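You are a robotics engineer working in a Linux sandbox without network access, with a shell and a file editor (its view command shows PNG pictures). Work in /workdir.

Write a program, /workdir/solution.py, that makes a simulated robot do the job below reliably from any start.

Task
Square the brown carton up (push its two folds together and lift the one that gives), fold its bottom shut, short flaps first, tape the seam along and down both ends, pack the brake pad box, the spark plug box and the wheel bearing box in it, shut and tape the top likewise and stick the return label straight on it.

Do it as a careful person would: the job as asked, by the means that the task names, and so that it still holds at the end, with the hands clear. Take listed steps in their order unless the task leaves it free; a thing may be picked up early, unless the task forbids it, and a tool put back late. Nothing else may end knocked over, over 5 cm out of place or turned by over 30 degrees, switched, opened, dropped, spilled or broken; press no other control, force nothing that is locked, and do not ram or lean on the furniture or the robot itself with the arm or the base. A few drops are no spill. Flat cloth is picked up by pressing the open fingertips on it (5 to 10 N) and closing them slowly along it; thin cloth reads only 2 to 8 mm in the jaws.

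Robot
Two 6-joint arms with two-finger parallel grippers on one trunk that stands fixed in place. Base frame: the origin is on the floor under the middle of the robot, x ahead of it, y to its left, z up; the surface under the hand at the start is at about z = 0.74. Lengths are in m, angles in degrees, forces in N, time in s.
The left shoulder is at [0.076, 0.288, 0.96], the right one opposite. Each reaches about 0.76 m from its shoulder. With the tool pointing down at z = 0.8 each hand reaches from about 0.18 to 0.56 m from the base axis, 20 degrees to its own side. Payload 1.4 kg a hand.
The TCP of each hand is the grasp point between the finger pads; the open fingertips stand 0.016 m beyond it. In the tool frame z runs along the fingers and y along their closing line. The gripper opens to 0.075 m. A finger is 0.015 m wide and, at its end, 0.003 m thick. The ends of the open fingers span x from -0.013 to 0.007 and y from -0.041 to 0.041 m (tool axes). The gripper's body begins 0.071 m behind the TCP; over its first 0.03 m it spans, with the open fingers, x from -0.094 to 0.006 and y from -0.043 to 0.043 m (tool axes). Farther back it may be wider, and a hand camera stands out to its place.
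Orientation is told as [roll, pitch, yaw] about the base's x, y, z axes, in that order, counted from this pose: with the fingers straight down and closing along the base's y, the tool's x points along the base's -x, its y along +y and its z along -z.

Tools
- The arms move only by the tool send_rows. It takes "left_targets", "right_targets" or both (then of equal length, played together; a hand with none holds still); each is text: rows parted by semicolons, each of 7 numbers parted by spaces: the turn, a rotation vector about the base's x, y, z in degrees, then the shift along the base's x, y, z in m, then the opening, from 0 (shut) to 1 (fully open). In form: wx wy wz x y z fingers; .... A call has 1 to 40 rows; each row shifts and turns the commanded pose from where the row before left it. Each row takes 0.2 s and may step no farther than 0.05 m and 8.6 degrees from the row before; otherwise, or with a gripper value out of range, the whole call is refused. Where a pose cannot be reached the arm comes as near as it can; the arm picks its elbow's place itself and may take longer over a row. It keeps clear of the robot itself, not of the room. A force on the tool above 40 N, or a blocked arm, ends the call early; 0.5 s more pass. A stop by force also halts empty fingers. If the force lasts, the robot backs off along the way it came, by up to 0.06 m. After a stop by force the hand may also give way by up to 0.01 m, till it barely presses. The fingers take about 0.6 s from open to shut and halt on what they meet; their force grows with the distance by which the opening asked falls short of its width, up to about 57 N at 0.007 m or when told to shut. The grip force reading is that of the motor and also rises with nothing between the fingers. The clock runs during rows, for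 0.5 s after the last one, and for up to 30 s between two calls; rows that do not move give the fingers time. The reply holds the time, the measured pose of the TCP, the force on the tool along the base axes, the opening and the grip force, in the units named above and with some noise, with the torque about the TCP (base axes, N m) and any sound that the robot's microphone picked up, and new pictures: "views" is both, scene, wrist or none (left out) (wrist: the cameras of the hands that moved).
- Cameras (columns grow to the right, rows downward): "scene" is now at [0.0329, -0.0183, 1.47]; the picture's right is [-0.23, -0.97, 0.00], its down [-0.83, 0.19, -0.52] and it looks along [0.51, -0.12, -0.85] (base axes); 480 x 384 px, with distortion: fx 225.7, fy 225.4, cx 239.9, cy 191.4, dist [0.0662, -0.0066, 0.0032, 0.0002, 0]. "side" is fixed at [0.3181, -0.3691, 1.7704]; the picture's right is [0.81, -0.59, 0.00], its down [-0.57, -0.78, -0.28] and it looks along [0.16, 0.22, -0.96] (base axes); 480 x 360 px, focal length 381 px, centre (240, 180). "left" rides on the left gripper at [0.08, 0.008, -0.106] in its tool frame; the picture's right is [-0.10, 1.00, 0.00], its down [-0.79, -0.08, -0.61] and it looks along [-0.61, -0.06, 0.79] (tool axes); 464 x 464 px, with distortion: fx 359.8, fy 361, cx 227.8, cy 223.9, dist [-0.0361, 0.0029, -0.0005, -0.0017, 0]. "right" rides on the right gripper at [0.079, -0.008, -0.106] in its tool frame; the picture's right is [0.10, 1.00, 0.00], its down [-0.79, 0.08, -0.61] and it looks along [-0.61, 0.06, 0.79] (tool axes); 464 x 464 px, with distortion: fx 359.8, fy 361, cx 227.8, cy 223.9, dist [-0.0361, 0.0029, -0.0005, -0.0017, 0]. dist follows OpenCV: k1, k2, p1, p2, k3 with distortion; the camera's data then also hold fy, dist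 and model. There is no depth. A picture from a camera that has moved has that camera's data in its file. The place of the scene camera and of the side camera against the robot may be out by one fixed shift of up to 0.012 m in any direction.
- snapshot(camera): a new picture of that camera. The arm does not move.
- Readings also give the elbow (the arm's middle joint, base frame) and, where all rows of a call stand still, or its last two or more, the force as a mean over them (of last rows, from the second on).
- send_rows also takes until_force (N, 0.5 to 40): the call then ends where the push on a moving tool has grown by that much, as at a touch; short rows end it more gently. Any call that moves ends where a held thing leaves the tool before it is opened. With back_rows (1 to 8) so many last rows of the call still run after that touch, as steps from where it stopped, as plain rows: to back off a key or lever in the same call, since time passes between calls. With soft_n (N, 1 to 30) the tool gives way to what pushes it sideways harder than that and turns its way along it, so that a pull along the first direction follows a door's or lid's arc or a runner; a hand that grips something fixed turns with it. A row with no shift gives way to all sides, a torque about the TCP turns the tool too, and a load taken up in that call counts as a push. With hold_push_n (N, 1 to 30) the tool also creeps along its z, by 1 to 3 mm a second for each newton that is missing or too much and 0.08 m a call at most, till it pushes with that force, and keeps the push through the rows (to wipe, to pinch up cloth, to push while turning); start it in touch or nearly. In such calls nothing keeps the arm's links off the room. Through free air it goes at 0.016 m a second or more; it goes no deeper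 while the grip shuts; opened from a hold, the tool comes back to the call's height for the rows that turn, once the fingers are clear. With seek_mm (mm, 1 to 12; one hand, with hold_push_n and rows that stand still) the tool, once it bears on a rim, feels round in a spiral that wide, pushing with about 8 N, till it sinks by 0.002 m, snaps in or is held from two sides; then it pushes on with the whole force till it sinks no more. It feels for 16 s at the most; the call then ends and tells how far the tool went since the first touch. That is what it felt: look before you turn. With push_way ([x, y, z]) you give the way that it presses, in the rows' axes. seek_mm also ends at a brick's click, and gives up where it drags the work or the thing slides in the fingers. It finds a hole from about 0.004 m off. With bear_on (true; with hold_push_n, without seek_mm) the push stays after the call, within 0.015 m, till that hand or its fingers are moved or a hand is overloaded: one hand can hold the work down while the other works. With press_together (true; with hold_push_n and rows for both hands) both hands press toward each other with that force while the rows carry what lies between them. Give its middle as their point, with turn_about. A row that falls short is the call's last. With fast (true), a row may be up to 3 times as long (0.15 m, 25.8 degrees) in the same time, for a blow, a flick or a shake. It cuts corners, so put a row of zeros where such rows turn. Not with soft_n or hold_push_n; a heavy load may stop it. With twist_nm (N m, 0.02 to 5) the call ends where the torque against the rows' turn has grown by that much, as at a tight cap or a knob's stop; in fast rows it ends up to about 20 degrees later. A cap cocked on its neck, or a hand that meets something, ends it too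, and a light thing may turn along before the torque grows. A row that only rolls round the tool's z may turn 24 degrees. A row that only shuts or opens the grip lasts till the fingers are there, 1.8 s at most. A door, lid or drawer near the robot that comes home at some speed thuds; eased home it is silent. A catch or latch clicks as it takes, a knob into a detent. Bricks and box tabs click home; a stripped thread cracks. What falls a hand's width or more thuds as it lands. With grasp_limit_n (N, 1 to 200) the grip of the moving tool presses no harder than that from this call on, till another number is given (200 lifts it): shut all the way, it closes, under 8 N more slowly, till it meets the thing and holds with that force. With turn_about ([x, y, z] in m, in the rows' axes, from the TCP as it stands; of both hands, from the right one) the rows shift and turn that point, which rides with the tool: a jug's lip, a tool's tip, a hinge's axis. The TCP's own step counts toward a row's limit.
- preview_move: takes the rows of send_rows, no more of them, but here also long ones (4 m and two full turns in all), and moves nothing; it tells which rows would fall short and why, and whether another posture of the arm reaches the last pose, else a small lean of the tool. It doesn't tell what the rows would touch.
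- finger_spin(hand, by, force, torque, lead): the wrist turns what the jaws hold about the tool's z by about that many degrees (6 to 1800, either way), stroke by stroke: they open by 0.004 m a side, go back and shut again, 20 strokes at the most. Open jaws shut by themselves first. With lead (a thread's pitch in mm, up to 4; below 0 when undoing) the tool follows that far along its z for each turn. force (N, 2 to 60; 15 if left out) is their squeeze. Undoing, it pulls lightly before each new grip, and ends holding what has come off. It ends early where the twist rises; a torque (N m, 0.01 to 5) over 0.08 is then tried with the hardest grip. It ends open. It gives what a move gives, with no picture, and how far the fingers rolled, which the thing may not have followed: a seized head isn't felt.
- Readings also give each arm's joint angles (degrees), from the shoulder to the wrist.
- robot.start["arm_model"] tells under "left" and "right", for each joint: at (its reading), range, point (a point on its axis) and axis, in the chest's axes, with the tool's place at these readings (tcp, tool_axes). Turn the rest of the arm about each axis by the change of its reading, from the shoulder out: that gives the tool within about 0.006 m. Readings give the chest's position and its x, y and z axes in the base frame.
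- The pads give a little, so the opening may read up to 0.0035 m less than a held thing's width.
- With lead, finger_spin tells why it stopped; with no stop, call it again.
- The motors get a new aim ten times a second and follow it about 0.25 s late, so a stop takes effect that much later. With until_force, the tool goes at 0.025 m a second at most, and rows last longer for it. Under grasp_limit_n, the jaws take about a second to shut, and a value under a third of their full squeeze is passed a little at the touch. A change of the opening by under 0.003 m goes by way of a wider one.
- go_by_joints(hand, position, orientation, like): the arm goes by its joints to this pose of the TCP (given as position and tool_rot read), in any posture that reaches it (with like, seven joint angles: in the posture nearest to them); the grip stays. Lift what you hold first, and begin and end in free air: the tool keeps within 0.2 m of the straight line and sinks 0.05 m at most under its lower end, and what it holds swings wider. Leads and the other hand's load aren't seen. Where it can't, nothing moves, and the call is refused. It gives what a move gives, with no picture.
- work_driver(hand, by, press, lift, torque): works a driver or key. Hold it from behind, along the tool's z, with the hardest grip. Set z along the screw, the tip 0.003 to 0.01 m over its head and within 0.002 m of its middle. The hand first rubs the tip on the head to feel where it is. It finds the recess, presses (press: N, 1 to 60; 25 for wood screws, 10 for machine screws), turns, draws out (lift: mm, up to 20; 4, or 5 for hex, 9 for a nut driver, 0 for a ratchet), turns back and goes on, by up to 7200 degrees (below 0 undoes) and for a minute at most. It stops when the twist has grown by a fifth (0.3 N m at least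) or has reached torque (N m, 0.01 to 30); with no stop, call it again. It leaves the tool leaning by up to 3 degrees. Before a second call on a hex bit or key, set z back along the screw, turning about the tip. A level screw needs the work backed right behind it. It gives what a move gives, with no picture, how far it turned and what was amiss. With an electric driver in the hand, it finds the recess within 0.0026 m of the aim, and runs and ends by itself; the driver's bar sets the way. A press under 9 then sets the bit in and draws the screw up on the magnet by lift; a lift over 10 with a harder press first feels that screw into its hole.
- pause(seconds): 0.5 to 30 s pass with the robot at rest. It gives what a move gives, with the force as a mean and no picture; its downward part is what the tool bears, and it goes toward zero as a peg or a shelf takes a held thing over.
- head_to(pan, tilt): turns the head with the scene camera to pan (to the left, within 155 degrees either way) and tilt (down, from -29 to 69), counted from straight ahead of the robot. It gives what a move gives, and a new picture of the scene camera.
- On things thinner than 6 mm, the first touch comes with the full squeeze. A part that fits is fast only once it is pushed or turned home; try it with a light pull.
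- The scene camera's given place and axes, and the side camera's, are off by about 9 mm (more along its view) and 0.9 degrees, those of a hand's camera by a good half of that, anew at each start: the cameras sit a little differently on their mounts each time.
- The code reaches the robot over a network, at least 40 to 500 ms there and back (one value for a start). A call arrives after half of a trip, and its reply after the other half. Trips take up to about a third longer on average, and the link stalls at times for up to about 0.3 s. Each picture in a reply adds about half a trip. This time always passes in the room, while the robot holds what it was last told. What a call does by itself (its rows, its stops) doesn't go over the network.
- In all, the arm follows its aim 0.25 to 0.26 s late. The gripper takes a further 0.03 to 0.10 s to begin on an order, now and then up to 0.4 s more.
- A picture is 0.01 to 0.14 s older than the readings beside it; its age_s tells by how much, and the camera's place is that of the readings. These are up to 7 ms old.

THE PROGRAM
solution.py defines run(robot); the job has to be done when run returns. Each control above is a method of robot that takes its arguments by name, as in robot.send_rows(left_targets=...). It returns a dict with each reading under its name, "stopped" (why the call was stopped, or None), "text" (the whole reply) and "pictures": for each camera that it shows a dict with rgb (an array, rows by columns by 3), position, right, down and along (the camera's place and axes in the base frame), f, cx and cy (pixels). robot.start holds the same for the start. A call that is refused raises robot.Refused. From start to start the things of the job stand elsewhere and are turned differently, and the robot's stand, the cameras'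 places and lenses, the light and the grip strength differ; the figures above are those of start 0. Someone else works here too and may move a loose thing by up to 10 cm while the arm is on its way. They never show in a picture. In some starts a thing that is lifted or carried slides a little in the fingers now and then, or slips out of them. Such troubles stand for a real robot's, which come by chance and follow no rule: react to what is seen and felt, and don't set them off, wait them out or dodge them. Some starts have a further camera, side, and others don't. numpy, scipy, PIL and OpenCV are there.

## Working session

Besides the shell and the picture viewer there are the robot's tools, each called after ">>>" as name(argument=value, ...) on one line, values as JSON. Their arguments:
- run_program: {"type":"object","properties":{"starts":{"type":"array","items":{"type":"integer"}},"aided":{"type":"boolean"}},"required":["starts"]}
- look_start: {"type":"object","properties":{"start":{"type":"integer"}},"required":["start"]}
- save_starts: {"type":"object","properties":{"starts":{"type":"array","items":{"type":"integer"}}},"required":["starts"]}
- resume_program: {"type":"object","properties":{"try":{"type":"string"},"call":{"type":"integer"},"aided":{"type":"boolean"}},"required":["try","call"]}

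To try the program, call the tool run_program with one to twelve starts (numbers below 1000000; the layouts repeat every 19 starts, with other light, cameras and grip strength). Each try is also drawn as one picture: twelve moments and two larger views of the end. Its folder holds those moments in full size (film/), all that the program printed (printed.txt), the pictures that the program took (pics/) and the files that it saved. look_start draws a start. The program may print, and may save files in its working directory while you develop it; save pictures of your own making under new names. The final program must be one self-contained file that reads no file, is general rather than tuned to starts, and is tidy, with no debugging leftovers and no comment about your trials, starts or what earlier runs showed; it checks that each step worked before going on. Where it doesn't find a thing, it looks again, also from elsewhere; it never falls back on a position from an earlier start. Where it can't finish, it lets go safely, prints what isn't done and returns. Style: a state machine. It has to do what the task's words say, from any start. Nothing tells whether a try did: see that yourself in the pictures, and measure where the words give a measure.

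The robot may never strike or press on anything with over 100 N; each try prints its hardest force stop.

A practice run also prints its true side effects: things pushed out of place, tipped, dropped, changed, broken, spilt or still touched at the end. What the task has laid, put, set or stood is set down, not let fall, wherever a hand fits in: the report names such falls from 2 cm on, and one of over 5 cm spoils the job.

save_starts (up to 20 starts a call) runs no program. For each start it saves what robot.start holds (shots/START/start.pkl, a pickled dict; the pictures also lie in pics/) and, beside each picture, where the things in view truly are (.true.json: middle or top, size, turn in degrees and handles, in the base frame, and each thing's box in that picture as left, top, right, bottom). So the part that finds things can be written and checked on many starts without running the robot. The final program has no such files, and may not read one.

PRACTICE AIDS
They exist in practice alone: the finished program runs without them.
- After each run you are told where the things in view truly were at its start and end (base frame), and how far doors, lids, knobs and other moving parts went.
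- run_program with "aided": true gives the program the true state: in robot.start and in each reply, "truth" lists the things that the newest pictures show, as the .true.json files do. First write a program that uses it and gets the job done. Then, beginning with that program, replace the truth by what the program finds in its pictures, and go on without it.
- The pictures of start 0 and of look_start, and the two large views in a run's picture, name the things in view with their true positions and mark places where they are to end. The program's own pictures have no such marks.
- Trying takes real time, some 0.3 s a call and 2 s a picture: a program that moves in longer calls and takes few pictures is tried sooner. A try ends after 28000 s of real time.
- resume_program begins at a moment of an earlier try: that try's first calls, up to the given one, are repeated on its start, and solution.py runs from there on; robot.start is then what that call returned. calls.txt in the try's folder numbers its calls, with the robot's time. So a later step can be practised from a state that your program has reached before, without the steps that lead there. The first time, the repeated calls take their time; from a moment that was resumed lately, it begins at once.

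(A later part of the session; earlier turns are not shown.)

```bash
cd /workdir; wc src/*.py; cat dev/j.sh; sed -n 1,330p src/e_job.py
```

```text
   220   1357   9621 src/a_geo.py
   272   1755  14550 src/b_body.py
   201   1498  10130 src/c_model.py
   355   2386  20520 src/d_eyes.py
   207   1513  11764 src/d_view.py
   850   5902  50712 src/e_job.py
  2105  14411 117297 total
#!/bin/bash
# j.sh TRY CALL [STOP states] | j.sh - START [STOP]; PY="python appended", job state = last mark <= CALL
cd /workdir; t=$1; c=$2; echo "STOP='''$3'''.split()" > /tmp/st.py
if [ $t = - ]; then a=$c; else python3 dev/st.py $t $c >> /tmp/st.py; a="$t $c"
python3 -c "
import pickle,glob;print('JOB=%r'%[m for m in pickle.load(open(glob.glob('runs/${t}*/marks.pkl')[0],'rb')) if m['n']<=$c][-1])" >> /tmp/st.py; fi
echo "STEP=[]; CAMS='side'; $PY" > /tmp/e.py
cat src/a_geo.py src/b_body.py src/c_model.py src/d_view.py src/d_eyes.py src/e_job.py dev/hook.py /tmp/st.py dev/jhook.py /tmp/e.py dev/xroute.py dev/xstep.py $EXTRA > solution.py
python3 -m pyflakes solution.py 2>/dev/null | grep -i undefined
python3 -c "compile(open('solution.py').read(),'s','exec')"


# ---------------------------------------------------------------- the job

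PARKED = {h: (vec(0.17, 0.55 * SIDE[h], 1.02), tool(0, -15, 60 * SIDE[h])) for h in HANDS}
WORK_PLACES = {'short flaps': (-0.13, 84), 'long flaps': (-0.18, 64), 'turning': (-0.15, 90), 'packing': (-0.09, 92)}
TAPING_PLACES = np.array([(0.34, -0.21, 120), (0.37, -0.205, 124), (0.4, -0.185, 130), (0.43, -0.17, 132), (0.46, -0.15, 134)])
LABEL_LANE = -0.042
FLEX, PINNING, BOX_WEIGHT = 0.00033, 22.0, 2.0
MOST_VISITS, MOST_FAILURES = 40, 6
BERTHS = {'spark': (-0.04, 0, -22), 'brake': (0.026, 0, 14), 'bearing': (0.015, 0.034, 8)}


class Job:
    """The state machine. Each state is a method that returns the name of the next one."""

    def __init__(self, body, eyes):
        self.body, self.eyes = body, eyes
        self.things, self.gun, self.gun_home, self.work_x, self.places = {}, None, None, None, {}
        self.blank, self.carton, self.face = None, None, 'bottom'
        self.grasp, self.gun_place, self.held, self.flip, self.lag = None, None, None, 1, np.zeros(6)
        self.failures, self.visits, self.interrupted = Counter(), Counter(), None

    # ------------------------------------------------------------ helpers

    def obstacles(self, without=()):
        """Blocks for all but the carton."""
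        blocks = [block for name, block in self.things.items() if name not in without]
        return blocks + (gun_blocks(self.gun) if self.gun and 'gun' not in without else [])

    def everything(self):
        own = self.carton.blocks(hollow=True) if self.carton else [blank_block(self.blank)] if self.blank else []
        return self.obstacles() + own

    def room_at(self, spots, spheres):
        """For each spot, the least gap between the things on the table and these spheres when shifted there."""
        return np.min([distance_to(spots[:, None] + spheres[:, :3], block) - spheres[:, 3] for block in self.obstacles()], axis=(0, 2))

    def park(self):
        self.body.bring(PARKED, self.everything())

    def see_all(self, view):
        eyes = self.eyes
        eyes.find_table(view)
        self.things = {'stand': eyes.stand(view), 'feeder': eyes.feeder(view), **{name: eyes.box(view, name) for name in BOXES}}
        self.gun, self.blank = eyes.gun(view), eyes.flat_blank(view)

    def overview(self):
        """A picture of the table without the arms, after which the loose things are known in their present places."""
        self.park()
        view = self.eyes.look()
        for name, block in self.things.items():
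            if name != 'stand' and self.eyes.has_left(view, [block._replace(half=0.9 * block.half)]):
                self.things[name] = self.eyes.feeder(view) if name == 'feeder' else self.eyes.box(view, name)
        if self.gun and self.eyes.has_left(view, disc(*self.gun, 0.045, 0.02, 8) + [gun_handle(self.gun)]):
            self.gun = self.eyes.gun(view)
        view.screens += self.obstacles()
        return view

    def see_blank(self):
        self.blank = self.eyes.blank(self.overview(), self.blank)
        return self.blank

    def see_carton(self):
        carton, share = self.eyes.carton(self.overview(), self.carton)
        if share < 0.7:
            raise Unseen('the carton is not seen as it should be')
        self.carton = carton
        return carton

    def approach(self, poses):
        """Bring the hands up to the carton, and make sure that it has stayed in its place meanwhile."""
        self.body.bring(poses, self.everything())
        if self.eyes.has_left(self.eyes.look(), [self.carton.trunk()] if self.carton else blank_plates(self.blank)):
            raise Trouble('the carton has been moved')

    def look_at(self, h, target, way, distance):
        """A view of a point by a hand's camera, as nearly along a way as the arm allows."""
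        p, R, sight = self.eyes.aims(h, target[None], distance, self.everything())
        for k in np.argsort(-sight @ unit(way))[:4]:
            with suppress(NoWay):
                self.body.bring({h: (p[k], R[k], 1.0)}, self.everything())
                return self.eyes.look(h)
        raise NoWay('the %s camera cannot be brought there' % h)

    def place(self, where):
        """The carton as near to a working place as the things on the table let it be."""
        x, y, toward = self.places[where]
        spots = np.array([vec(x + dx, y + dy, TABLE + 0.01) for dx in np.arange(-0.02, 0.04, 0.01) for dy in np.arange(-0.15, 0.04, 0.01)])
        half = vec(LENGTH / 2 + 0.01, WIDTH / 2 + (0.03 if toward < 100 else 0), 0)
        room = self.room_at(spots, np.c_[outline(Block(0 * Z, yawed(toward), half)), np.zeros(80)])
        spot = spots[np.argmax(np.minimum(room, 0.025) - 0.1 * np.linalg.norm(spots[:, :2] - (x, y), axis=1))]
        return self.carton.settled(*spot[:2], yawed(toward))

    def is_at(self, where, reach, degrees):
        goal = self.place(where)
        return (np.linalg.norm((goal.centre - self.carton.centre)[:2]) < reach
                and abs(wrap(heading(self.carton.axes[:, 0]) - self.places[where][2])) < degrees)

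    def best_axes(self, h, options, tips, blocks, opening=0):
        """The first of these tool axes that leaves about the most room with the fingertips at each of the tips."""
        R = np.repeat(options[:, None], len(tips), 1)
        worth = self.body.worth(h, behind(np.array(tips), R), R, [blocks] * len(tips), opening)
        return options[np.argmax(worth > worth.max() - 0.1)]

    def clasp(self, h, way, spot, openings):
        """The best way for a hand to bear on its end wall all along a way: its worth, tool axes in the carton's, and opening.

        Two fingertips across the wall keep the carton from turning and shearing; shut fingers reach farther round.
        """
        gaps, way = [0.008] * len(way) + [0.035] * 2, [*way, way[0], way[-1]]
        tips, found = np.array([pose.at(*spot + SIDE[h] * (LENGTH / 2 + gap) * X) for pose, gap in zip(way, gaps)]), []
        for opening in openings:
            options, liking = [], []
            for slant in np.radians((25, 33, 41, 50) if opening else (36, 45, 55, 62, 68)):
                for around in np.radians(np.arange(0, 360, 10)):
                    lean = vec(0, math.cos(around), math.sin(around))
                    z = -SIDE[h] * X * math.cos(slant) - lean * math.sin(slant)
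                    for flat in (np.cross(X, lean), np.cross(lean, X)):
                        options.append(np.column_stack([np.cross(flat, z), flat, z] if opening else [flat, np.cross(z, flat), z]))
                        liking.append(0.3 + 0.3 * abs(lean[2]) if opening else 0)
            R = np.array([[pose.axes @ option for pose in way] for option in options])
            worth = self.body.worth(h, behind(tips, R), R, [self.obstacles() + pose.blocks() for pose in way], opening, margin=0.01)
            worth = np.minimum(worth, 0.8) + liking
            found.append((worth.max(), options[np.argmax(worth)], opening))
        return max(found, key=lambda option: option[0])

    def carry(self, goal, squeeze=9.0):
        """Clasp the carton by its end walls and set it down at goal.

        To tip it, the hands clasp it near the side that has to come up, so that its weight swings it round.
        """
        body, start, plans = self.body, self.carton, []
        tipping = abs(goal.axes[2] @ start.axes[2]) < 0.5
        spot = 0.058 * goal.axes[2] + 0.012 * Z if tipping else 0 * Z
        for short in (0, 12, 24) if tipping else (0,):
            way = start.way_to(goal.moved(goal.centre, goal.axes @ turn(-short * X)), 6, 0.002)
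            found = {h: self.clasp(h, way, spot, (0,) if tipping else (0.65, 0)) for h in HANDS}
            plans.append((min(option[0] for option in found.values()) - short / 60, way, found))
            if plans[-1][0] > 0.7:
                break
        worth, way, found = max(plans, key=lambda plan: plan[0])
        print('   clasp', round(worth, 2), [(found[h][1][:, 2].round(2), found[h][2]) for h in HANDS], turn_of(way[-1].axes @ goal.axes.T).round())  # DEV
        if worth < -0.5:
            raise NoWay('the hands have no room to clasp the carton')

        def holding(pose, force=0.0, gap=0.0, weight=0.0, axes=None):
            return {h: (*body.bearing(h, pose.at(*spot + SIDE[h] * (LENGTH / 2 + 0.005 + gap) * X), (pose.axes if axes is None else axes) @ found[h][1],
                                      weight * Z - SIDE[h] * force * pose.axes[:, 0]), found[h][2]) for h in HANDS}

        self.approach(holding(start, gap=0.03))
        body.track([holding(start, gap=0.02), holding(start, gap=0.012)], step=0.015)
        body.follow(holding(start, squeeze), step=0.012, swing=3, rest=1)
        self.carton, down, last = goal, goal.moved(goal.centre - 0.005 * Z, goal.axes), way[-1].axes
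        body.follow(side_by_side([holding(pose, squeeze, weight=1.0) for pose in way[1:-1]]), step=0.02, swing=5)
        body.follow(holding(down, squeeze, axes=last), step=0.008, swing=3)
        body.follow(side_by_side([holding(down, axes=last), holding(down, gap=0.03, axes=last)]), step=0.012, swing=3)

    def carry_by_flap(self, goal):
        """Take the empty carton to goal by a long flap, for a clasp would crush it while both ends are open.

        In a tipping, its low edge trails on the table and the flap bends, so that the hand need not turn as far.
        """
        body, tipping = self.body, self.carton.axes[2, 2] < 0.5
        edge, back = vec(*goal.at(0, WIDTH / 2, 0)[:2], TABLE), turn(-11 * tipping * goal.axes[:, 0])
        way = self.carton.way_to(goal.moved(edge + back @ (goal.centre - edge), back @ goal.axes), 6, 0.003)[1:-1]

        def pinching(pose, grip, share, depth=0.035, bent=True):
            h, i, slant, station, bend = grip
            radial, normal = pose.flap_axes(i, (bend + 7) * share - bend if tipping else 0)
            z = -SIDE[h] * pose.axes[:, 0] * math.sin(math.radians(slant)) - radial * math.cos(math.radians(slant))
            y = normal * SIDE[h] * (1 if i == 3 else -1)
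            R = np.column_stack([np.cross(y, z), y, z])
            reach = (FLAP - depth) * (radial if bent else pose.axes[:, 2])
            return behind(pose.hinge(i)[0] + SIDE[h] * station * pose.axes[:, 0] + reach, R), R

        plans = []
        for h in HANDS:
            grips = [(h, i, slant, station, bend) for bend in ((18, 28) if tipping else (0,)) for station in (0.02, 0.05)
                     for i in ((3,) if tipping else (2, 3)) for slant in (30, 40, 20, 50, 0)]
            paths = [[pinching(pose, grip, k / 5) for k, pose in enumerate(way)] for grip in grips]
            p, R = (np.array([[pose[k] for pose in path] for path in paths]) for k in (0, 1))
            worth = body.worth(h, p, R, [self.obstacles() + pose.blocks(without=(2, 3)) for pose in way], 0.5, margin=0.01)
            best = np.argmax(worth > worth.max() - 0.15)
            plans.append((worth[best] - grips[best][4] / 100, grips[best], paths[best]))
        worth, grip, path = max(plans, key=lambda plan: plan[0])
        print('   pinch', grip, round(worth, 2))  # DEV
        if worth < -0.3:
            raise NoWay('the hands have no room at the long flaps')
        h = grip[0]
        self.approach({h: (*pinching(way[0], grip, 0, -0.025, False), 0.9)})
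        body.track([{h: pinching(way[0], grip, 0, depth, False)} for depth in (-0.01, 0.015, 0.035)], step=0.02)
        body.grip(h, 0, grasp_limit_n=30)
        if body.width(h) < 0.0008:
            raise Trouble('the hand missed the flap')
        self.carton = goal
        body.follow({h: path[1:]}, step=0.02, swing=5)
        body.track([{h: (path[-1][0] - 0.006 * Z, path[-1][1])}] * 2, step=0.008)
        body.grip(h, 0.9, grasp_limit_n=200)
        R = path[-1][1]
        body.follow({h: [(behind(goal.hinge(grip[1])[0] + (FLAP - depth) * Z + SIDE[h] * grip[3] * goal.axes[:, 0], R), R) for depth in (0.025, -0.03)]}, step=0.012)

    def shift_carton(self, where, state):
        if self.face == 'bottom' and max(self.carton.flaps[:2]) < 80:
            self.carry_by_flap(self.place(where))
        else:
            self.carry(self.place(where))
        self.see_carton()
        return state

    # ------------------------------------------------------------ states: squaring

    def survey(self):
        """Look at the table, then show the flat carton to the hands' cameras so that the arms and all cameras agree."""
        body, eyes = self.body, self.eyes
        self.park()
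        for h in HANDS:
            body.settle(h)
        self.see_all(eyes.look())
        views = []
        for h in HANDS:
            for pose in eyes.calibration_poses(h, self.blank, self.everything()):
                body.bring({h: pose}, self.everything())
                views.append(eyes.look(h, self.obstacles()))
            self.park()
        scene = eyes.look()
        if np.linalg.norm(eyes.flat_blank(scene).fold - self.blank.fold) > 0.006:
            raise Trouble('the flat carton was moved')
        eyes.calibrate(views, scene, self.blank)
        self.see_all(eyes.look())
        self.plan_places()
        return 'clear'

    def plan_places(self):
        """Choose where the carton is worked on: on the table, and with room for the tape gun before the leaflet's stand."""
        table, stand = self.eyes.table[:, 0], self.things['stand']
        edge = float(table[np.abs(table[:, 1]) < 0.7, 0].min())
        self.work_x = float(np.clip(edge + 0.12, 0.39, 0.43))
        while self.work_x > edge + 0.1 and distance_to(vec(self.work_x + 0.13, -0.25, 0.76), stand) < 0.04:
            self.work_x -= 0.01
        self.places = {name: (self.work_x, *place) for name, place in WORK_PLACES.items()}
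        for x in np.arange(np.clip(edge + 0.135, 0.405, 0.45), 0.335, -0.005):
            place = self.places['taping'] = [float(np.interp(x, TAPING_PLACES[:, 0], column)) for column in TAPING_PLACES.T]
            hub, axes = self.gun_at(-0.17, -0.05, -20, Carton(vec(*place[:2], TABLE + HEIGHT / 2), yawed(place[2])))
            if (distance_to(hub + GUN_SPHERES[:, :3] @ axes.T, stand) - GUN_SPHERES[:, 3]).min() > 0.03:
                break

    def clear(self):
        """Set the boxes that lie in the way of the work farther to the left."""
        area = Block(vec(self.work_x, -0.3, TABLE), np.eye(3), vec(0.19, 0.39, 0.1))
        names = [name for name in BOXES if distance_to(outline(self.things[name]), area).min() < 0]
        if not names:
            return 'straighten'
        lean = max((20, 12, 28, 35), key=lambda lean: min(self.reach_for(names[0], lean)[0], 0.7))
        self.set_aside(names[0], *self.pick_box(names[0], lean))
        self.overview()
        return 'clear'

    def straighten(self):
        """Drag the flat carton under two fingertips until its folds lie left and right, with room for the hands."""
        body, blank = self.body, self.blank
        middle, error = blank_block(blank).centre, wrap(90 - heading(blank.axes[:, 0]))
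        spots = np.array([vec(self.work_x + x, y, middle[2]) for x in np.arange(-0.03, 0.07, 0.01) for y in np.arange(-0.38, -0.13, 0.01)])

        def rating(spots, swing):
            axes, last = yawed(swing) @ blank.axes, abs(error - swing) < 10
            spheres = [np.c_[outline(Block(0 * Z, axes, blank_block(blank).half)), np.zeros(80)]]
            for h in HANDS if last else ():
                R, cover = axes @ yawed(-90) @ tool(-21 if h == 'left' else 8, -10, 0), hand_spheres(0)
                spheres.append(np.c_[behind(0.225 * SIDE[h] * axes[:, 0], R) + cover[:, :3] @ R.T, cover[:, 3]])
            return np.minimum(self.room_at(spots, np.vstack(spheres)), 0.02) - 0.12 * np.abs(spots - (self.work_x + 0.02, -0.2, middle[2])) @ (1, 0.4, 0)

        if blank.angle > 12 or abs(error) < 8 and rating(middle[None], 0)[0] > rating(spots, error).max() - 0.009:
            return 'square'
        swing = np.clip(error, -32, 32)
        stops = [middle] + [spots[np.argmax(rating(spots, k * swing))] for k in (0.5, 1)]

        def tip(h, k):
            centre = vec(*(np.interp(k, [0, 0.5, 1], [stop[i] for stop in stops]) for i in (0, 1)), TABLE + 0.01)
            return centre + yawed(swing * (k - 0.5)) @ (0.1 * SIDE[h] * Y)

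        axes = {h: self.best_axes(h, leanings((25, 35, 48), 10 - SIDE[h] * vec(50, 25, 75), (0, 45, -45, 90, -90)),
                                  [tip(h, k) for k in (0, 0.5, 1)], self.obstacles()) for h in HANDS}

        def pressing(k, force, height=0.0):
            return {h: (*body.bearing(h, tip(h, k) + height * Z, axes[h], -force * Z), 0) for h in HANDS}

        self.approach(pressing(0, 0, 0.04))
        body.follow(pressing(0, 7), step=0.012)
        body.follow(side_by_side([pressing(k, 7) for k in (0.25, 0.5, 0.75, 1)]), step=0.015)
        body.follow(pressing(1, 0, 0.05), step=0.02)
        self.blank = Blank(stops[-1] + yawed(swing) @ (blank.fold - middle), yawed(swing) @ blank.axes, blank.angle)
        self.see_blank()
        return 'straighten'

    def square(self):
        """Push the folds together, lift the right one, and bend the walls past square so that they spring back to it."""
        body, blank = self.body, self.blank
        frame, fold, first = blank.axes @ yawed(-90), blank.fold, blank.angle if blank.angle > 12 else 0
        squeeze = min(24 + 2 * self.failures['square'], 29)

        def holding(angle, push, gap=0.0, height=0.0, down=0.0, slid=0.0):
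            a, radius = math.radians(angle), np.interp(angle, [0, 25, 60, 100], [0.171, 0.168, 0.158, 0.148])
            origin, floating, gap = fold - slid * blank.axes[:, 0], height > 0 or slid > 0, gap - FLEX * push
            chord = vec(0, LENGTH + WIDTH * math.cos(a), -WIDTH * math.sin(a))
            right = origin + frame @ vec(0, -LENGTH - radius * math.cos(a) - gap, radius * math.sin(a) + height - 0.004)
            left = origin + frame @ vec(0, 0.004 + gap, height + (0.012 if slid else -0.002))
            force = push * unit(chord) * (1, 1, angle > 24) - down * Z
            roll = np.interp(angle, [65, 95, 120], [21, 42, 60]), np.interp(angle, [12, 30, 80], [6, 14, 28])
            return {'left': (*body.bearing('left', left, frame @ tool(-roll[0], -10, 0), frame @ vec(0, -0.95 * force[1], -(4 + down) * (not floating))), 0),
                    'right': (*body.bearing('right', right, frame @ tool(roll[1], -10, 0), frame @ force), 0)}

        def span():
            return np.linalg.norm(body.tip('left') - body.tip('right')) + FLEX * (body.force('left') - body.force('right')) @ blank.axes[:, 0]

        self.approach(holding(first, 0, 0.018, 0.05))
        body.follow(holding(first, 0, 0.018, down=2), step=0.01)
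        fold = fold + blank.axes[:, 0] * ((body.tip('left') - fold) @ blank.axes[:, 0] - 0.004)
        body.follow({'right': [holding(first, push, down=1)['right'] for push in (0, 5)]}, step=0.008, swing=3)
        if not first:
            body.follow(holding(0, 11, down=2), step=0.008, swing=3)
            if span() < LENGTH + WIDTH - 0.02:
                raise Trouble('a fingertip slid over its fold')
            body.follow(holding(0, squeeze, down=1), step=0.008, swing=3, rest=1)
            flat = span()
            lifting = ((6, squeeze), (12, squeeze), (18, squeeze - 3), (24, 17), (30, 14))
            body.follow(side_by_side([holding(*way) for way in lifting]), step=0.006, swing=3, rest=1)
            if span() > flat - 0.005:
                body.follow(side_by_side([holding(*way) for way in ((18, 12), (8, 9), (3, 3), (2, 0, 0.015))]), step=0.012, swing=3)
                raise Trouble('the fold does not give')
```

```bash
cd /workdir; sed -n 330,640p src/e_job.py
```

```text
                raise Trouble('the fold does not give')
        pushes = {18: 18, 24: 16, 30: 14, 37: 11, 45: 9, 55: 7, 68: 5}
        body.follow(side_by_side([holding(angle, push) for angle, push in pushes.items() if angle > min(first or 30, 60)]), step=0.007, swing=3)
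        way = [holding(68, 4.5, slid=slid) for slid in (0.001, 0.06, 0.12)]
        way += [holding(angle, 3, slid=0.12) for angle in (80, 90, 100, 110, 120)]
        body.follow(side_by_side(way), step=0.008, swing=3)
        fold, hinge = (fold - (0.12 + k) * blank.axes[:, 0] for k in (0, LENGTH))
        body.shift({'left': 0.13 * blank.axes[:, 0] + 0.07 * Z}, step=0.015)

        def bending(angle, force):
            a = math.radians(angle)
            tip = hinge + frame @ vec(0, 0.025, 0) + frame @ vec(0, -math.cos(a), math.sin(a)) * 0.14
            return body.bearing('right', tip, frame @ tool(25, -10, 0), frame @ vec(0, 0.3, -1) * force)

        body.follow({'right': [bending(125, 1), bending(135, 4), bending(140, 8)]}, step=0.008, swing=3, rest=8)
        body.follow({'right': [bending(angle, 0) for angle in (130, 115, 100, 85, 70)]}, step=0.012, swing=3)
        self.blank = Blank(fold + 0.03 * blank.axes[:, 0], blank.axes, 86)
        return 'stand_up' if abs(self.see_blank().angle - 90) < 14 else 'straighten'

    def stand_up(self):
        blank = self.blank
        middle = blank_block(blank).centre
        self.carton = Carton(middle, blank.axes @ turn(-90 * X)).settled(*middle[:2], blank.axes @ turn(-90 * X))
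        self.carry_by_flap(self.place('short flaps'))
        self.see_carton()
        return 'fold_short'

    # ------------------------------------------------------------ states: shutting

    def fold_short(self):
        """Fold the short flaps in, and on past level where there is room, so that they stay down."""
        if not self.is_at('short flaps', 0.03, 8):
            return self.shift_carton('short flaps', 'fold_short')
        body, carton = self.body, self.carton
        first, last = carton.flaps[:2], (175, 175 if self.face == 'bottom' else 108)

        def folding(angle, force=0.0, gap=0.0, back=False):
            poses = {}
            for i, h in enumerate(HANDS):
                a = np.clip(angle, 0.59 * (last[i] - 12) - 5 if back else first[i], last[i])
                R = turn(-carton.axes[:, 0] * np.interp(a, [20, 70, 120, 170], [10, 3, 3, 10]))
                R = R @ carton.end_on(i, np.interp(a, [60, 110, 160, 175], [45, 35, 14, 4]))
                normal = carton.flap_axes(i, a)[1]
                tip = carton.touching(i, a, R, np.interp(a, [60, 140], [0.058, 0.05]), -0.008) + gap * normal
                poses[h] = (*body.bearing(h, tip, R, -force * normal), 0.6)
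            return poses

        self.approach(folding(0, gap=0.025))
        body.track([folding(0, gap=0.012), folding(0, gap=0.004)], step=0.012)
        for angles in ((10, 21, 32), range(43, 100, 11), range(109, 181, 11)):
            body.follow(side_by_side([folding(a, np.interp(a, [0, 30, 150], [2, 4.5, 6])) for a in angles]), step=0.012, swing=4, rest=1)
            if body.lags(folding(angles[-1]), 0.022):
                body.follow(folding(0, gap=0.025), step=0.015)
                raise Trouble('a short flap does not go in')
        body.follow(side_by_side([folding(a, back=True) for a in (165, 145, 120, 95, 70, 50)] + [folding(50, gap=0.03, back=True)]), step=0.015)
        carton.flaps[:2] = [0.59 * (a - 12) for a in last]
        flaps = self.see_carton().flaps
        return 'fold_long' if flaps[0] > 75 and flaps[1] > 42 else 'fold_short'

    def fold_long(self):
        """The left hand folds the near flap while the right backs the carton and keeps its short flap down; then they swap."""
        if not self.is_at('long flaps', 0.03, 8):
            return self.shift_carton('long flaps', 'fold_long')
        body, carton = self.body, self.carton
        toward, along, across = heading(carton.axes[:, 0]), *carton.axes.T[:2]
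        job = {'left': (2, leaning(toward - 110, 40)), 'right': (3, leaning(toward + 10, 48, -20))}

        def on_flap(h, angle, force=0 * Z, gap=0.0):
            i, R = job[h]
            return (*body.bearing(h, carton.touching(i, angle, R, 0.066, -0.02) + gap * carton.flap_axes(i, angle)[1], R, force), 0)

        def straddling(height, force=0 * Z, gap=0.0, back=0.0):
            tip = carton.at(-0.085 - back, 0.03 - (WIDTH + CARD) / 2 - gap, HEIGHT / 2 - 0.004 + height)
            return (*body.bearing('right', tip, carton.end_on(1, 57), force), 0.8)

        def fold(h, brace, skew):
            angles, force, goal = np.arange(-20, 111, 2.0), 7.0, 0
            arc = np.array([on_flap(h, a)[0] for a in angles])
            for _ in range(14):
                reached = angles[np.argmin(np.linalg.norm(arc - body.pose(h)[0], axis=1))]
                if reached > 84:
                    return
                force = np.clip(force + 0.12 * (goal - reached), 2, 14)
                goal = min(92, max(goal, reached + 18))
                radial, normal = carton.flap_axes(job[h][0], goal - 8)
                push = -force * normal - 2 * radial
                push += skew * (push @ across) * along
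                body.follow({h: on_flap(h, goal, push), OTHER[h]: brace(-push * (1, 1, 0))}, step=0.015)
            raise Trouble('a long flap does not go down')

        self.approach({'right': straddling(0.04, gap=0.026, back=0.07), 'left': on_flap('left', carton.flaps[2], gap=0.025)})
        body.track([{'right': straddling(0.04, gap=0.026, back=back)} for back in (0.055, 0.03)], step=0.015)
        body.follow({'right': [straddling(0.025, -2 * Z, 0.02, 0.005), straddling(0, -5 * Z, 0.012), straddling(0, -5 * Z)],
                     'left': on_flap('left', carton.flaps[2])}, step=0.012)
        fold('left', lambda force: straddling(0, force - 5 * Z), 0.4)
        body.follow({'left': on_flap('left', 90, -10 * Z), 'right': straddling(0, gap=0.02)}, step=0.015)
        body.follow({'right': straddling(0.04, gap=0.026, back=0.075)}, step=0.02)
        carton.flaps[:3] = 92, 92, 90
        body.bring({'right': on_flap('right', carton.flaps[3], gap=0.025)}, self.everything())
        body.follow({'right': on_flap('right', carton.flaps[3])}, step=0.012)
        fold('right', lambda force: on_flap('left', 90, 0.5 * force - 9 * Z), 0)
        body.follow({h: [on_flap(h, a) for a in (90, 70, 46)] + [on_flap(h, 46, gap=0.025)] for h in HANDS}, step=0.015)
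        carton.flaps[2:] = 48, 48
        return 'take_gun' if min(self.see_carton().flaps[2:]) > 35 else 'fold_short'

    # ------------------------------------------------------------ states: taping

    def gun_holding(self, gun, force=0 * Z):
        """The command under which the gun in the right hand is at this pose and its roller exerts that force."""
        return self.body.upheld('right', compose(gun, self.grasp), [(gun[0] + gun[1] @ ROLLER, force)])

    def grasp_worth(self, guns, grasp):
        """For each list of gun poses, how well the right hand can have this grasp at all of them."""
        p, R = (np.array([[compose(gun, grasp)[k] for gun in way] for way in guns]) for k in (0, 1))
        return self.body.worth('right', p, R, [self.obstacles(without=['gun']) + [self.carton.hull()]] * p.shape[1], 0.75, margin=0.01)

    def pick_gun(self, grasp):
        body = self.body
        p, R = compose(self.gun, grasp)
        body.bring({'right': (p + 0.08 * Z + 0.02 * R[:, 0], R, 0.75)}, self.everything())
        self.gun = self.eyes.gun_close_by(self.eyes.look('right'), self.gun)
        self.gun_home = self.gun_home or self.gun
        p, R = compose(self.gun, grasp)
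        body.track([{'right': (p + height * Z, R)} for height in (0.055, 0.04, 0.015, 0, 0)], step=0.02)
        body.grip('right', 0, grasp_limit_n=200, rest=1)
        if not 0.012 < body.width('right') < 0.035:
            raise Trouble('the hand missed the handle of the tape gun')
        self.grasp, self.gun_place, self.gun = grasp, self.gun, None
        body.hold('right', grasp, GUN_SPHERES, GUN_WEIGHT)
        body.follow({'right': [self.gun_holding((self.gun_place[0] + height * Z, self.gun_place[1])) for height in (0.0, 0.04)]}, step=0.015)

    def check_grasp(self):
        self.grasp = self.eyes.gun_in_hand(self.eyes.look('right'), self.grasp)
        self.body.hold('right', self.grasp, GUN_SPHERES, GUN_WEIGHT)

    def put_gun(self, gun):
        body = self.body
        body.travel('right', compose((gun[0] + 0.04 * Z, gun[1]), self.grasp), self.everything())
        with suppress(Unseen):
            self.check_grasp()
        body.follow({'right': [self.gun_holding((gun[0] + 0.01 * Z, gun[1])), compose((gun[0] - 0.004 * Z, gun[1]), self.grasp)]}, step=0.01)
        body.grip('right', 0.75)
        body.forget_load('right')
        self.grasp, self.gun = None, gun
        body.shift({'right': 0.07 * Z}, step=0.02)

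    def see_gun(self):
        self.park()
        self.gun = self.eyes.gun(self.eyes.look(screens=self.carton.blocks()))
        return self.gun

    def move_gun(self, goal):
        grasps = [gun_grasp(pitch, backward) for backward in (False, True) for pitch in (20, 30, 10, 40)]
        self.pick_gun(max(grasps, key=lambda grasp: min(self.grasp_worth([[self.gun, goal]], grasp)[0], 0.8)))
        self.put_gun(goal)

    def gun_rest(self):
        """A place near its own where the gun lies so that the hand can take it both ways round."""
        hub, axes = self.gun_home or self.gun
        middle, blocks = hub + axes @ GUN_MIDDLE, [self.things['stand'], Block(vec(self.work_x, -0.2, TABLE), np.eye(3), vec(0.15, 0.19, 0.2))]
        guns = [(middle + vec(x, y, 0) - yawed(toward) @ GUN_MIDDLE, yawed(toward))
                for toward in range(35, 80, 8) for x in np.arange(-0.09, 0.04, 0.03) for y in np.arange(-0.09, 0.07, 0.03)]
        worth = np.minimum(*(self.grasp_worth([[gun] for gun in guns], gun_grasp(20, backward)) for backward in (True, False)))
        for k, gun in enumerate(guns):
            spots = np.vstack([outline(block) for block in gun_blocks(gun)])
            room = min(distance_to(spots, block).min() for block in blocks)
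            beyond = max(0, middle[1] - 0.02 - gun[0][1]) + max(0, self.work_x - 0.02 - gun[0][0])
            worth[k] = min(worth[k], room / 0.02) - 2 * np.linalg.norm(gun[0] - hub) - 10 * beyond
        return guns[np.argmax(worth)]

    def take_gun(self):
        """Taping needs the hand's camera on the side of the gun's head; the wrist reaches that only once the gun is turned."""
        if not self.is_at('taping', 0.025, 5):
            return self.shift_carton('taping', 'take_gun')
        gun = self.see_gun()
        if self.grasp_worth([[gun]], gun_grasp(20, True))[0] < 0.6:
            self.move_gun(self.gun_rest())
            return 'take_gun'
        self.pick_gun(gun_grasp(20, True))
        return 'tape'

    def gun_at(self, station, height, lean, carton=None):
        """The gun with its roller over that station of the seam, at a height above the flaps."""
        carton = carton or self.carton
        return gun_rolling(carton.at(station, 0, TOP + height), carton.axes[:, 0], lean)

    def roll(self, station, height, lean, force=0 * Z, times=1):
        """Move the roller toward a place, learning what the arm lags behind. Returns its station and height."""
        body, arm, gun = self.body, self.body.arms['right'], self.gun_at(station, height, lean)
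        for _ in range(times):
            body.follow({'right': arm.chain(arm.angles(*self.gun_holding(gun, force))[0] + self.lag)[:2]}, step=0.012, swing=4)
            held = compose(body.pose('right'), invert(self.grasp))
            roller = held[0] + held[1] @ ROLLER
            miss = gun[0] + gun[1] @ ROLLER - roller
            give = unit(force) * (miss @ unit(force)) if force.any() else 0
            error = arm.angles(*compose((gun[0] - give, gun[1]), self.grasp))[0] - arm.angles(*body.pose('right'))[0]
            self.lag = self.lag + 0.6 * error * min(1, 0.012 / np.linalg.norm(miss - give + 1e-9))
            if np.linalg.norm(miss - give) < 0.005:
                break
        return (self.carton.axes.T @ (roller - self.carton.at(0, 0, TOP)))[[0, 2]]

    def press_on_wall(self, station, height, lean):
        """Press the roller on an end wall ever harder, till the tape is heard to come off the roll. Returns the force."""
        inward, rips = -np.sign(station) * self.carton.axes[:, 0], self.body.sounds['rip']
        for force in (2, 3.5, 5, 6, 7, 8):
            if abs(self.roll(station, height, lean, force * inward)[0]) < abs(station) - 0.022:
                raise Trouble('the carton gives way to the roller')
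            if force >= 5 and self.body.sounds['rip'] > rips:
                break
        return (force + 1) * inward

    def tape(self):
        """Roll up the right end wall and along half the seam, while the left hand holds both long flaps down."""
        body, carton = self.body, self.carton

        def on_seam(height, force, opening=0.5, back=0.0):
            return (*body.bearing('left', carton.at(0.08 + back, 0, TOP + height), carton.end_on(0, 43), -force * Z), opening)

        self.approach({'right': compose(self.gun_at(-0.175, -0.045, -20), self.grasp), 'left': on_seam(0.08, 0, 1)})
        body.follow({'left': [on_seam(0.045, 4, 1), on_seam(0.02, 9, 1), on_seam(0.005, 13, 0.8), on_seam(0, 15)]}, step=0.012)
        carton.flaps, self.lag = [90] * 4, np.zeros(6)
        self.check_grasp()
        self.roll(-0.165, -0.045, -20, times=5)
        self.roll(-0.15, -0.045, -20, times=2)
        push = self.press_on_wall(-0.136, -0.045, -20)
        for height in (-0.036, -0.027, -0.018):
            self.roll(-0.136, height, -20, push)
        self.roll(-0.138, -0.01, -18, 0.3 * push)
        for way in ((-0.142, 0.008, -10), (-0.137, 0.018, 0), (-0.127, 0.022, 8), (-0.112, 0.02, 15)):
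            self.roll(*way)
        self.check_grasp()
        for station in np.arange(-0.105, -0.02, 0.018):
            self.roll(station, ROLLER_RADIUS, 16, -7 * Z)
        body.follow({'left': on_seam(0.03, 0, back=0.04)}, step=0.02)
        return 'tape_end'

    def pin(self, carton, grasp):
        """How the left hand best pins the carton down beside the seam while the gun passes: worth, fingertips and tool axes."""
        body, arm = self.body, self.body.arms['left']
        R = np.tile(leanings(range(20, 71, 10), range(-150, -59, 15), (0, 45, -45, 90, -90)), (3, 1, 1))
        tips = np.repeat([carton.at(station, -0.06, TOP) for station in (0.02, 0.06, 0.095)], len(R) // 3, 0)
        p = behind(tips, R)
        q, share = arm.yielding(p, R, [(tips, -PINNING * Z)])
        worth = np.minimum(share, 2 * body.worth('left', p[:, None], R[:, None], [self.obstacles() + [carton.trunk()]], 0, margin=0.01))
        for way in ((0.03, 0.01, 32), (0.1, 0.01, 48), (0.148, 0, 60), (0.136, -0.052, 60)):
            other = compose(self.gun_at(*way, carton), grasp)
            gaps = [body.gaps('left', angles, [], 0, other)[0] for angles in (arm.angles(p, R)[0], q)]
            worth = np.min([worth, gaps[0][:, 14:].min(1) / 0.015, gaps[0][:, 38:].min(1) / 0.045, gaps[1][:, 38:].min(1) / 0.045], axis=0)
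        k = np.argmax(worth - 0.5 * np.abs((tips - carton.centre) @ carton.axes[:, 0] - 0.06))
        print('   pin', worth[k].round(2), share[k].round(2), (carton.axes.T @ (tips[k] - carton.centre)).round(2), Rotation.from_matrix(R[k] @ DOWN).as_euler('ZYZ', degrees=True).round())  # DEV
        return worth[k], tips[k], R[k]

    def tape_end(self):
        """Roll on along the seam and down the left end wall, and tip the gun there till it cuts the tape."""
        body = self.body
        _, tip, R = self.pin(self.carton, self.grasp)
        body.bring({'left': (behind(tip + 0.03 * Z, R), R, 0)}, self.everything())
        body.track([{'left': (behind(tip + 0.015 * Z, R), R)}] * 2, step=0.015)
        body.follow({'left': [body.bearing('left', tip, R, -force * Z) for force in (6, 14, PINNING)]}, step=0.015)
        self.check_grasp()
        for station, lean in ((-0.012, 22), (0.01, 28), (0.035, 32), (0.06, 36), (0.08, 42), (0.095, 46), (0.106, 50)):
            rise = self.roll(station, ROLLER_RADIUS, lean, -7 * Z)[1] - ROLLER_RADIUS
        for station, height, lean in ((0.12, 0.014, 53), (0.135, 0.014, 57), (0.147, 0.004, 60)):
            self.roll(station, rise + height, lean)
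        self.check_grasp()
        self.roll(0.147, rise - 0.018, 60, times=6)
        push = self.press_on_wall(0.136, rise - 0.018, 60)
        for height in (-0.027, -0.036, -0.045, -0.052):
            self.roll(0.136, rise + height, 60, push)
        for lean, share in ((52, 1), (43, 0.8), (34, 0.6)):
            self.roll(0.136, rise - 0.052, lean, share * push)
        for way in ((0.15, -0.052, 31), (0.165, -0.05, 29), (0.185, -0.04, 27)):
            self.roll(*way)
        body.follow({'left': (behind(tip + 0.05 * Z, R), R)}, step=0.02)
        body.bring({'left': PARKED['left']}, self.everything())
        self.put_gun(self.gun_place)
        return 'check_tape'

    def check_tape(self):
        """The tape has to lie on both long flaps and on both end walls."""
        carton, top = self.see_carton(), HEIGHT / 2 + CARD
        shares = [self.eyes.taped(self.eyes.look(), carton, np.array([carton.at(x, y, top) for x in np.linspace(-0.1, 0.1, 15) for y in (-0.007, 0.007)]))]
        for h in HANDS:
            wall = np.array([carton.at(SIDE[h] * (LENGTH / 2 + CARD), y, top - z) for z in (0.012, 0.018, 0.024, 0.03) for y in (-0.008, 0, 0.008)])
            shares.append(self.eyes.taped(self.look_at(h, wall.mean(0), -SIDE[h] * carton.axes[:, 0] - 0.5 * Z, 0.22), carton, wall))
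        print('   tape', np.round(shares, 2))  # DEV
        if min(shares) < 0.7:
            return 'take_gun'
        return 'turn_over' if self.face == 'bottom' else 'return_gun'

    def return_gun(self):
        gun, home = self.see_gun(), self.gun_home
        if np.linalg.norm(gun[0] + gun[1] @ GUN_MIDDLE - home[0] - home[1] @ GUN_MIDDLE) < 0.025 and np.linalg.norm(turn_of(gun[1] @ home[1].T)) < 15:
            return 'take_label'
        self.move_gun(home)
        return 'return_gun'

    # ------------------------------------------------------------ states: turning over and packing

    def turn_over(self):
        """Tip the carton away from the robot twice, so that it stands on its taped bottom."""
        carton = self.carton
        if self.face == 'bottom':
            if not self.is_at('turning', 0.04, 10):
                return self.shift_carton('turning', 'turn_over')
            carton = self.carton = Carton(carton.centre, carton.axes @ turn(180 * X), legs=False)
            self.face = 'top'
        if carton.axes[2, 2] > 0.5:
            return 'pack'
        if carton.axes[2, 2] < -0.5:
            self.carry(carton.settled(*self.places['turning'][:2], yawed(90) @ turn(-90 * X)))
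```

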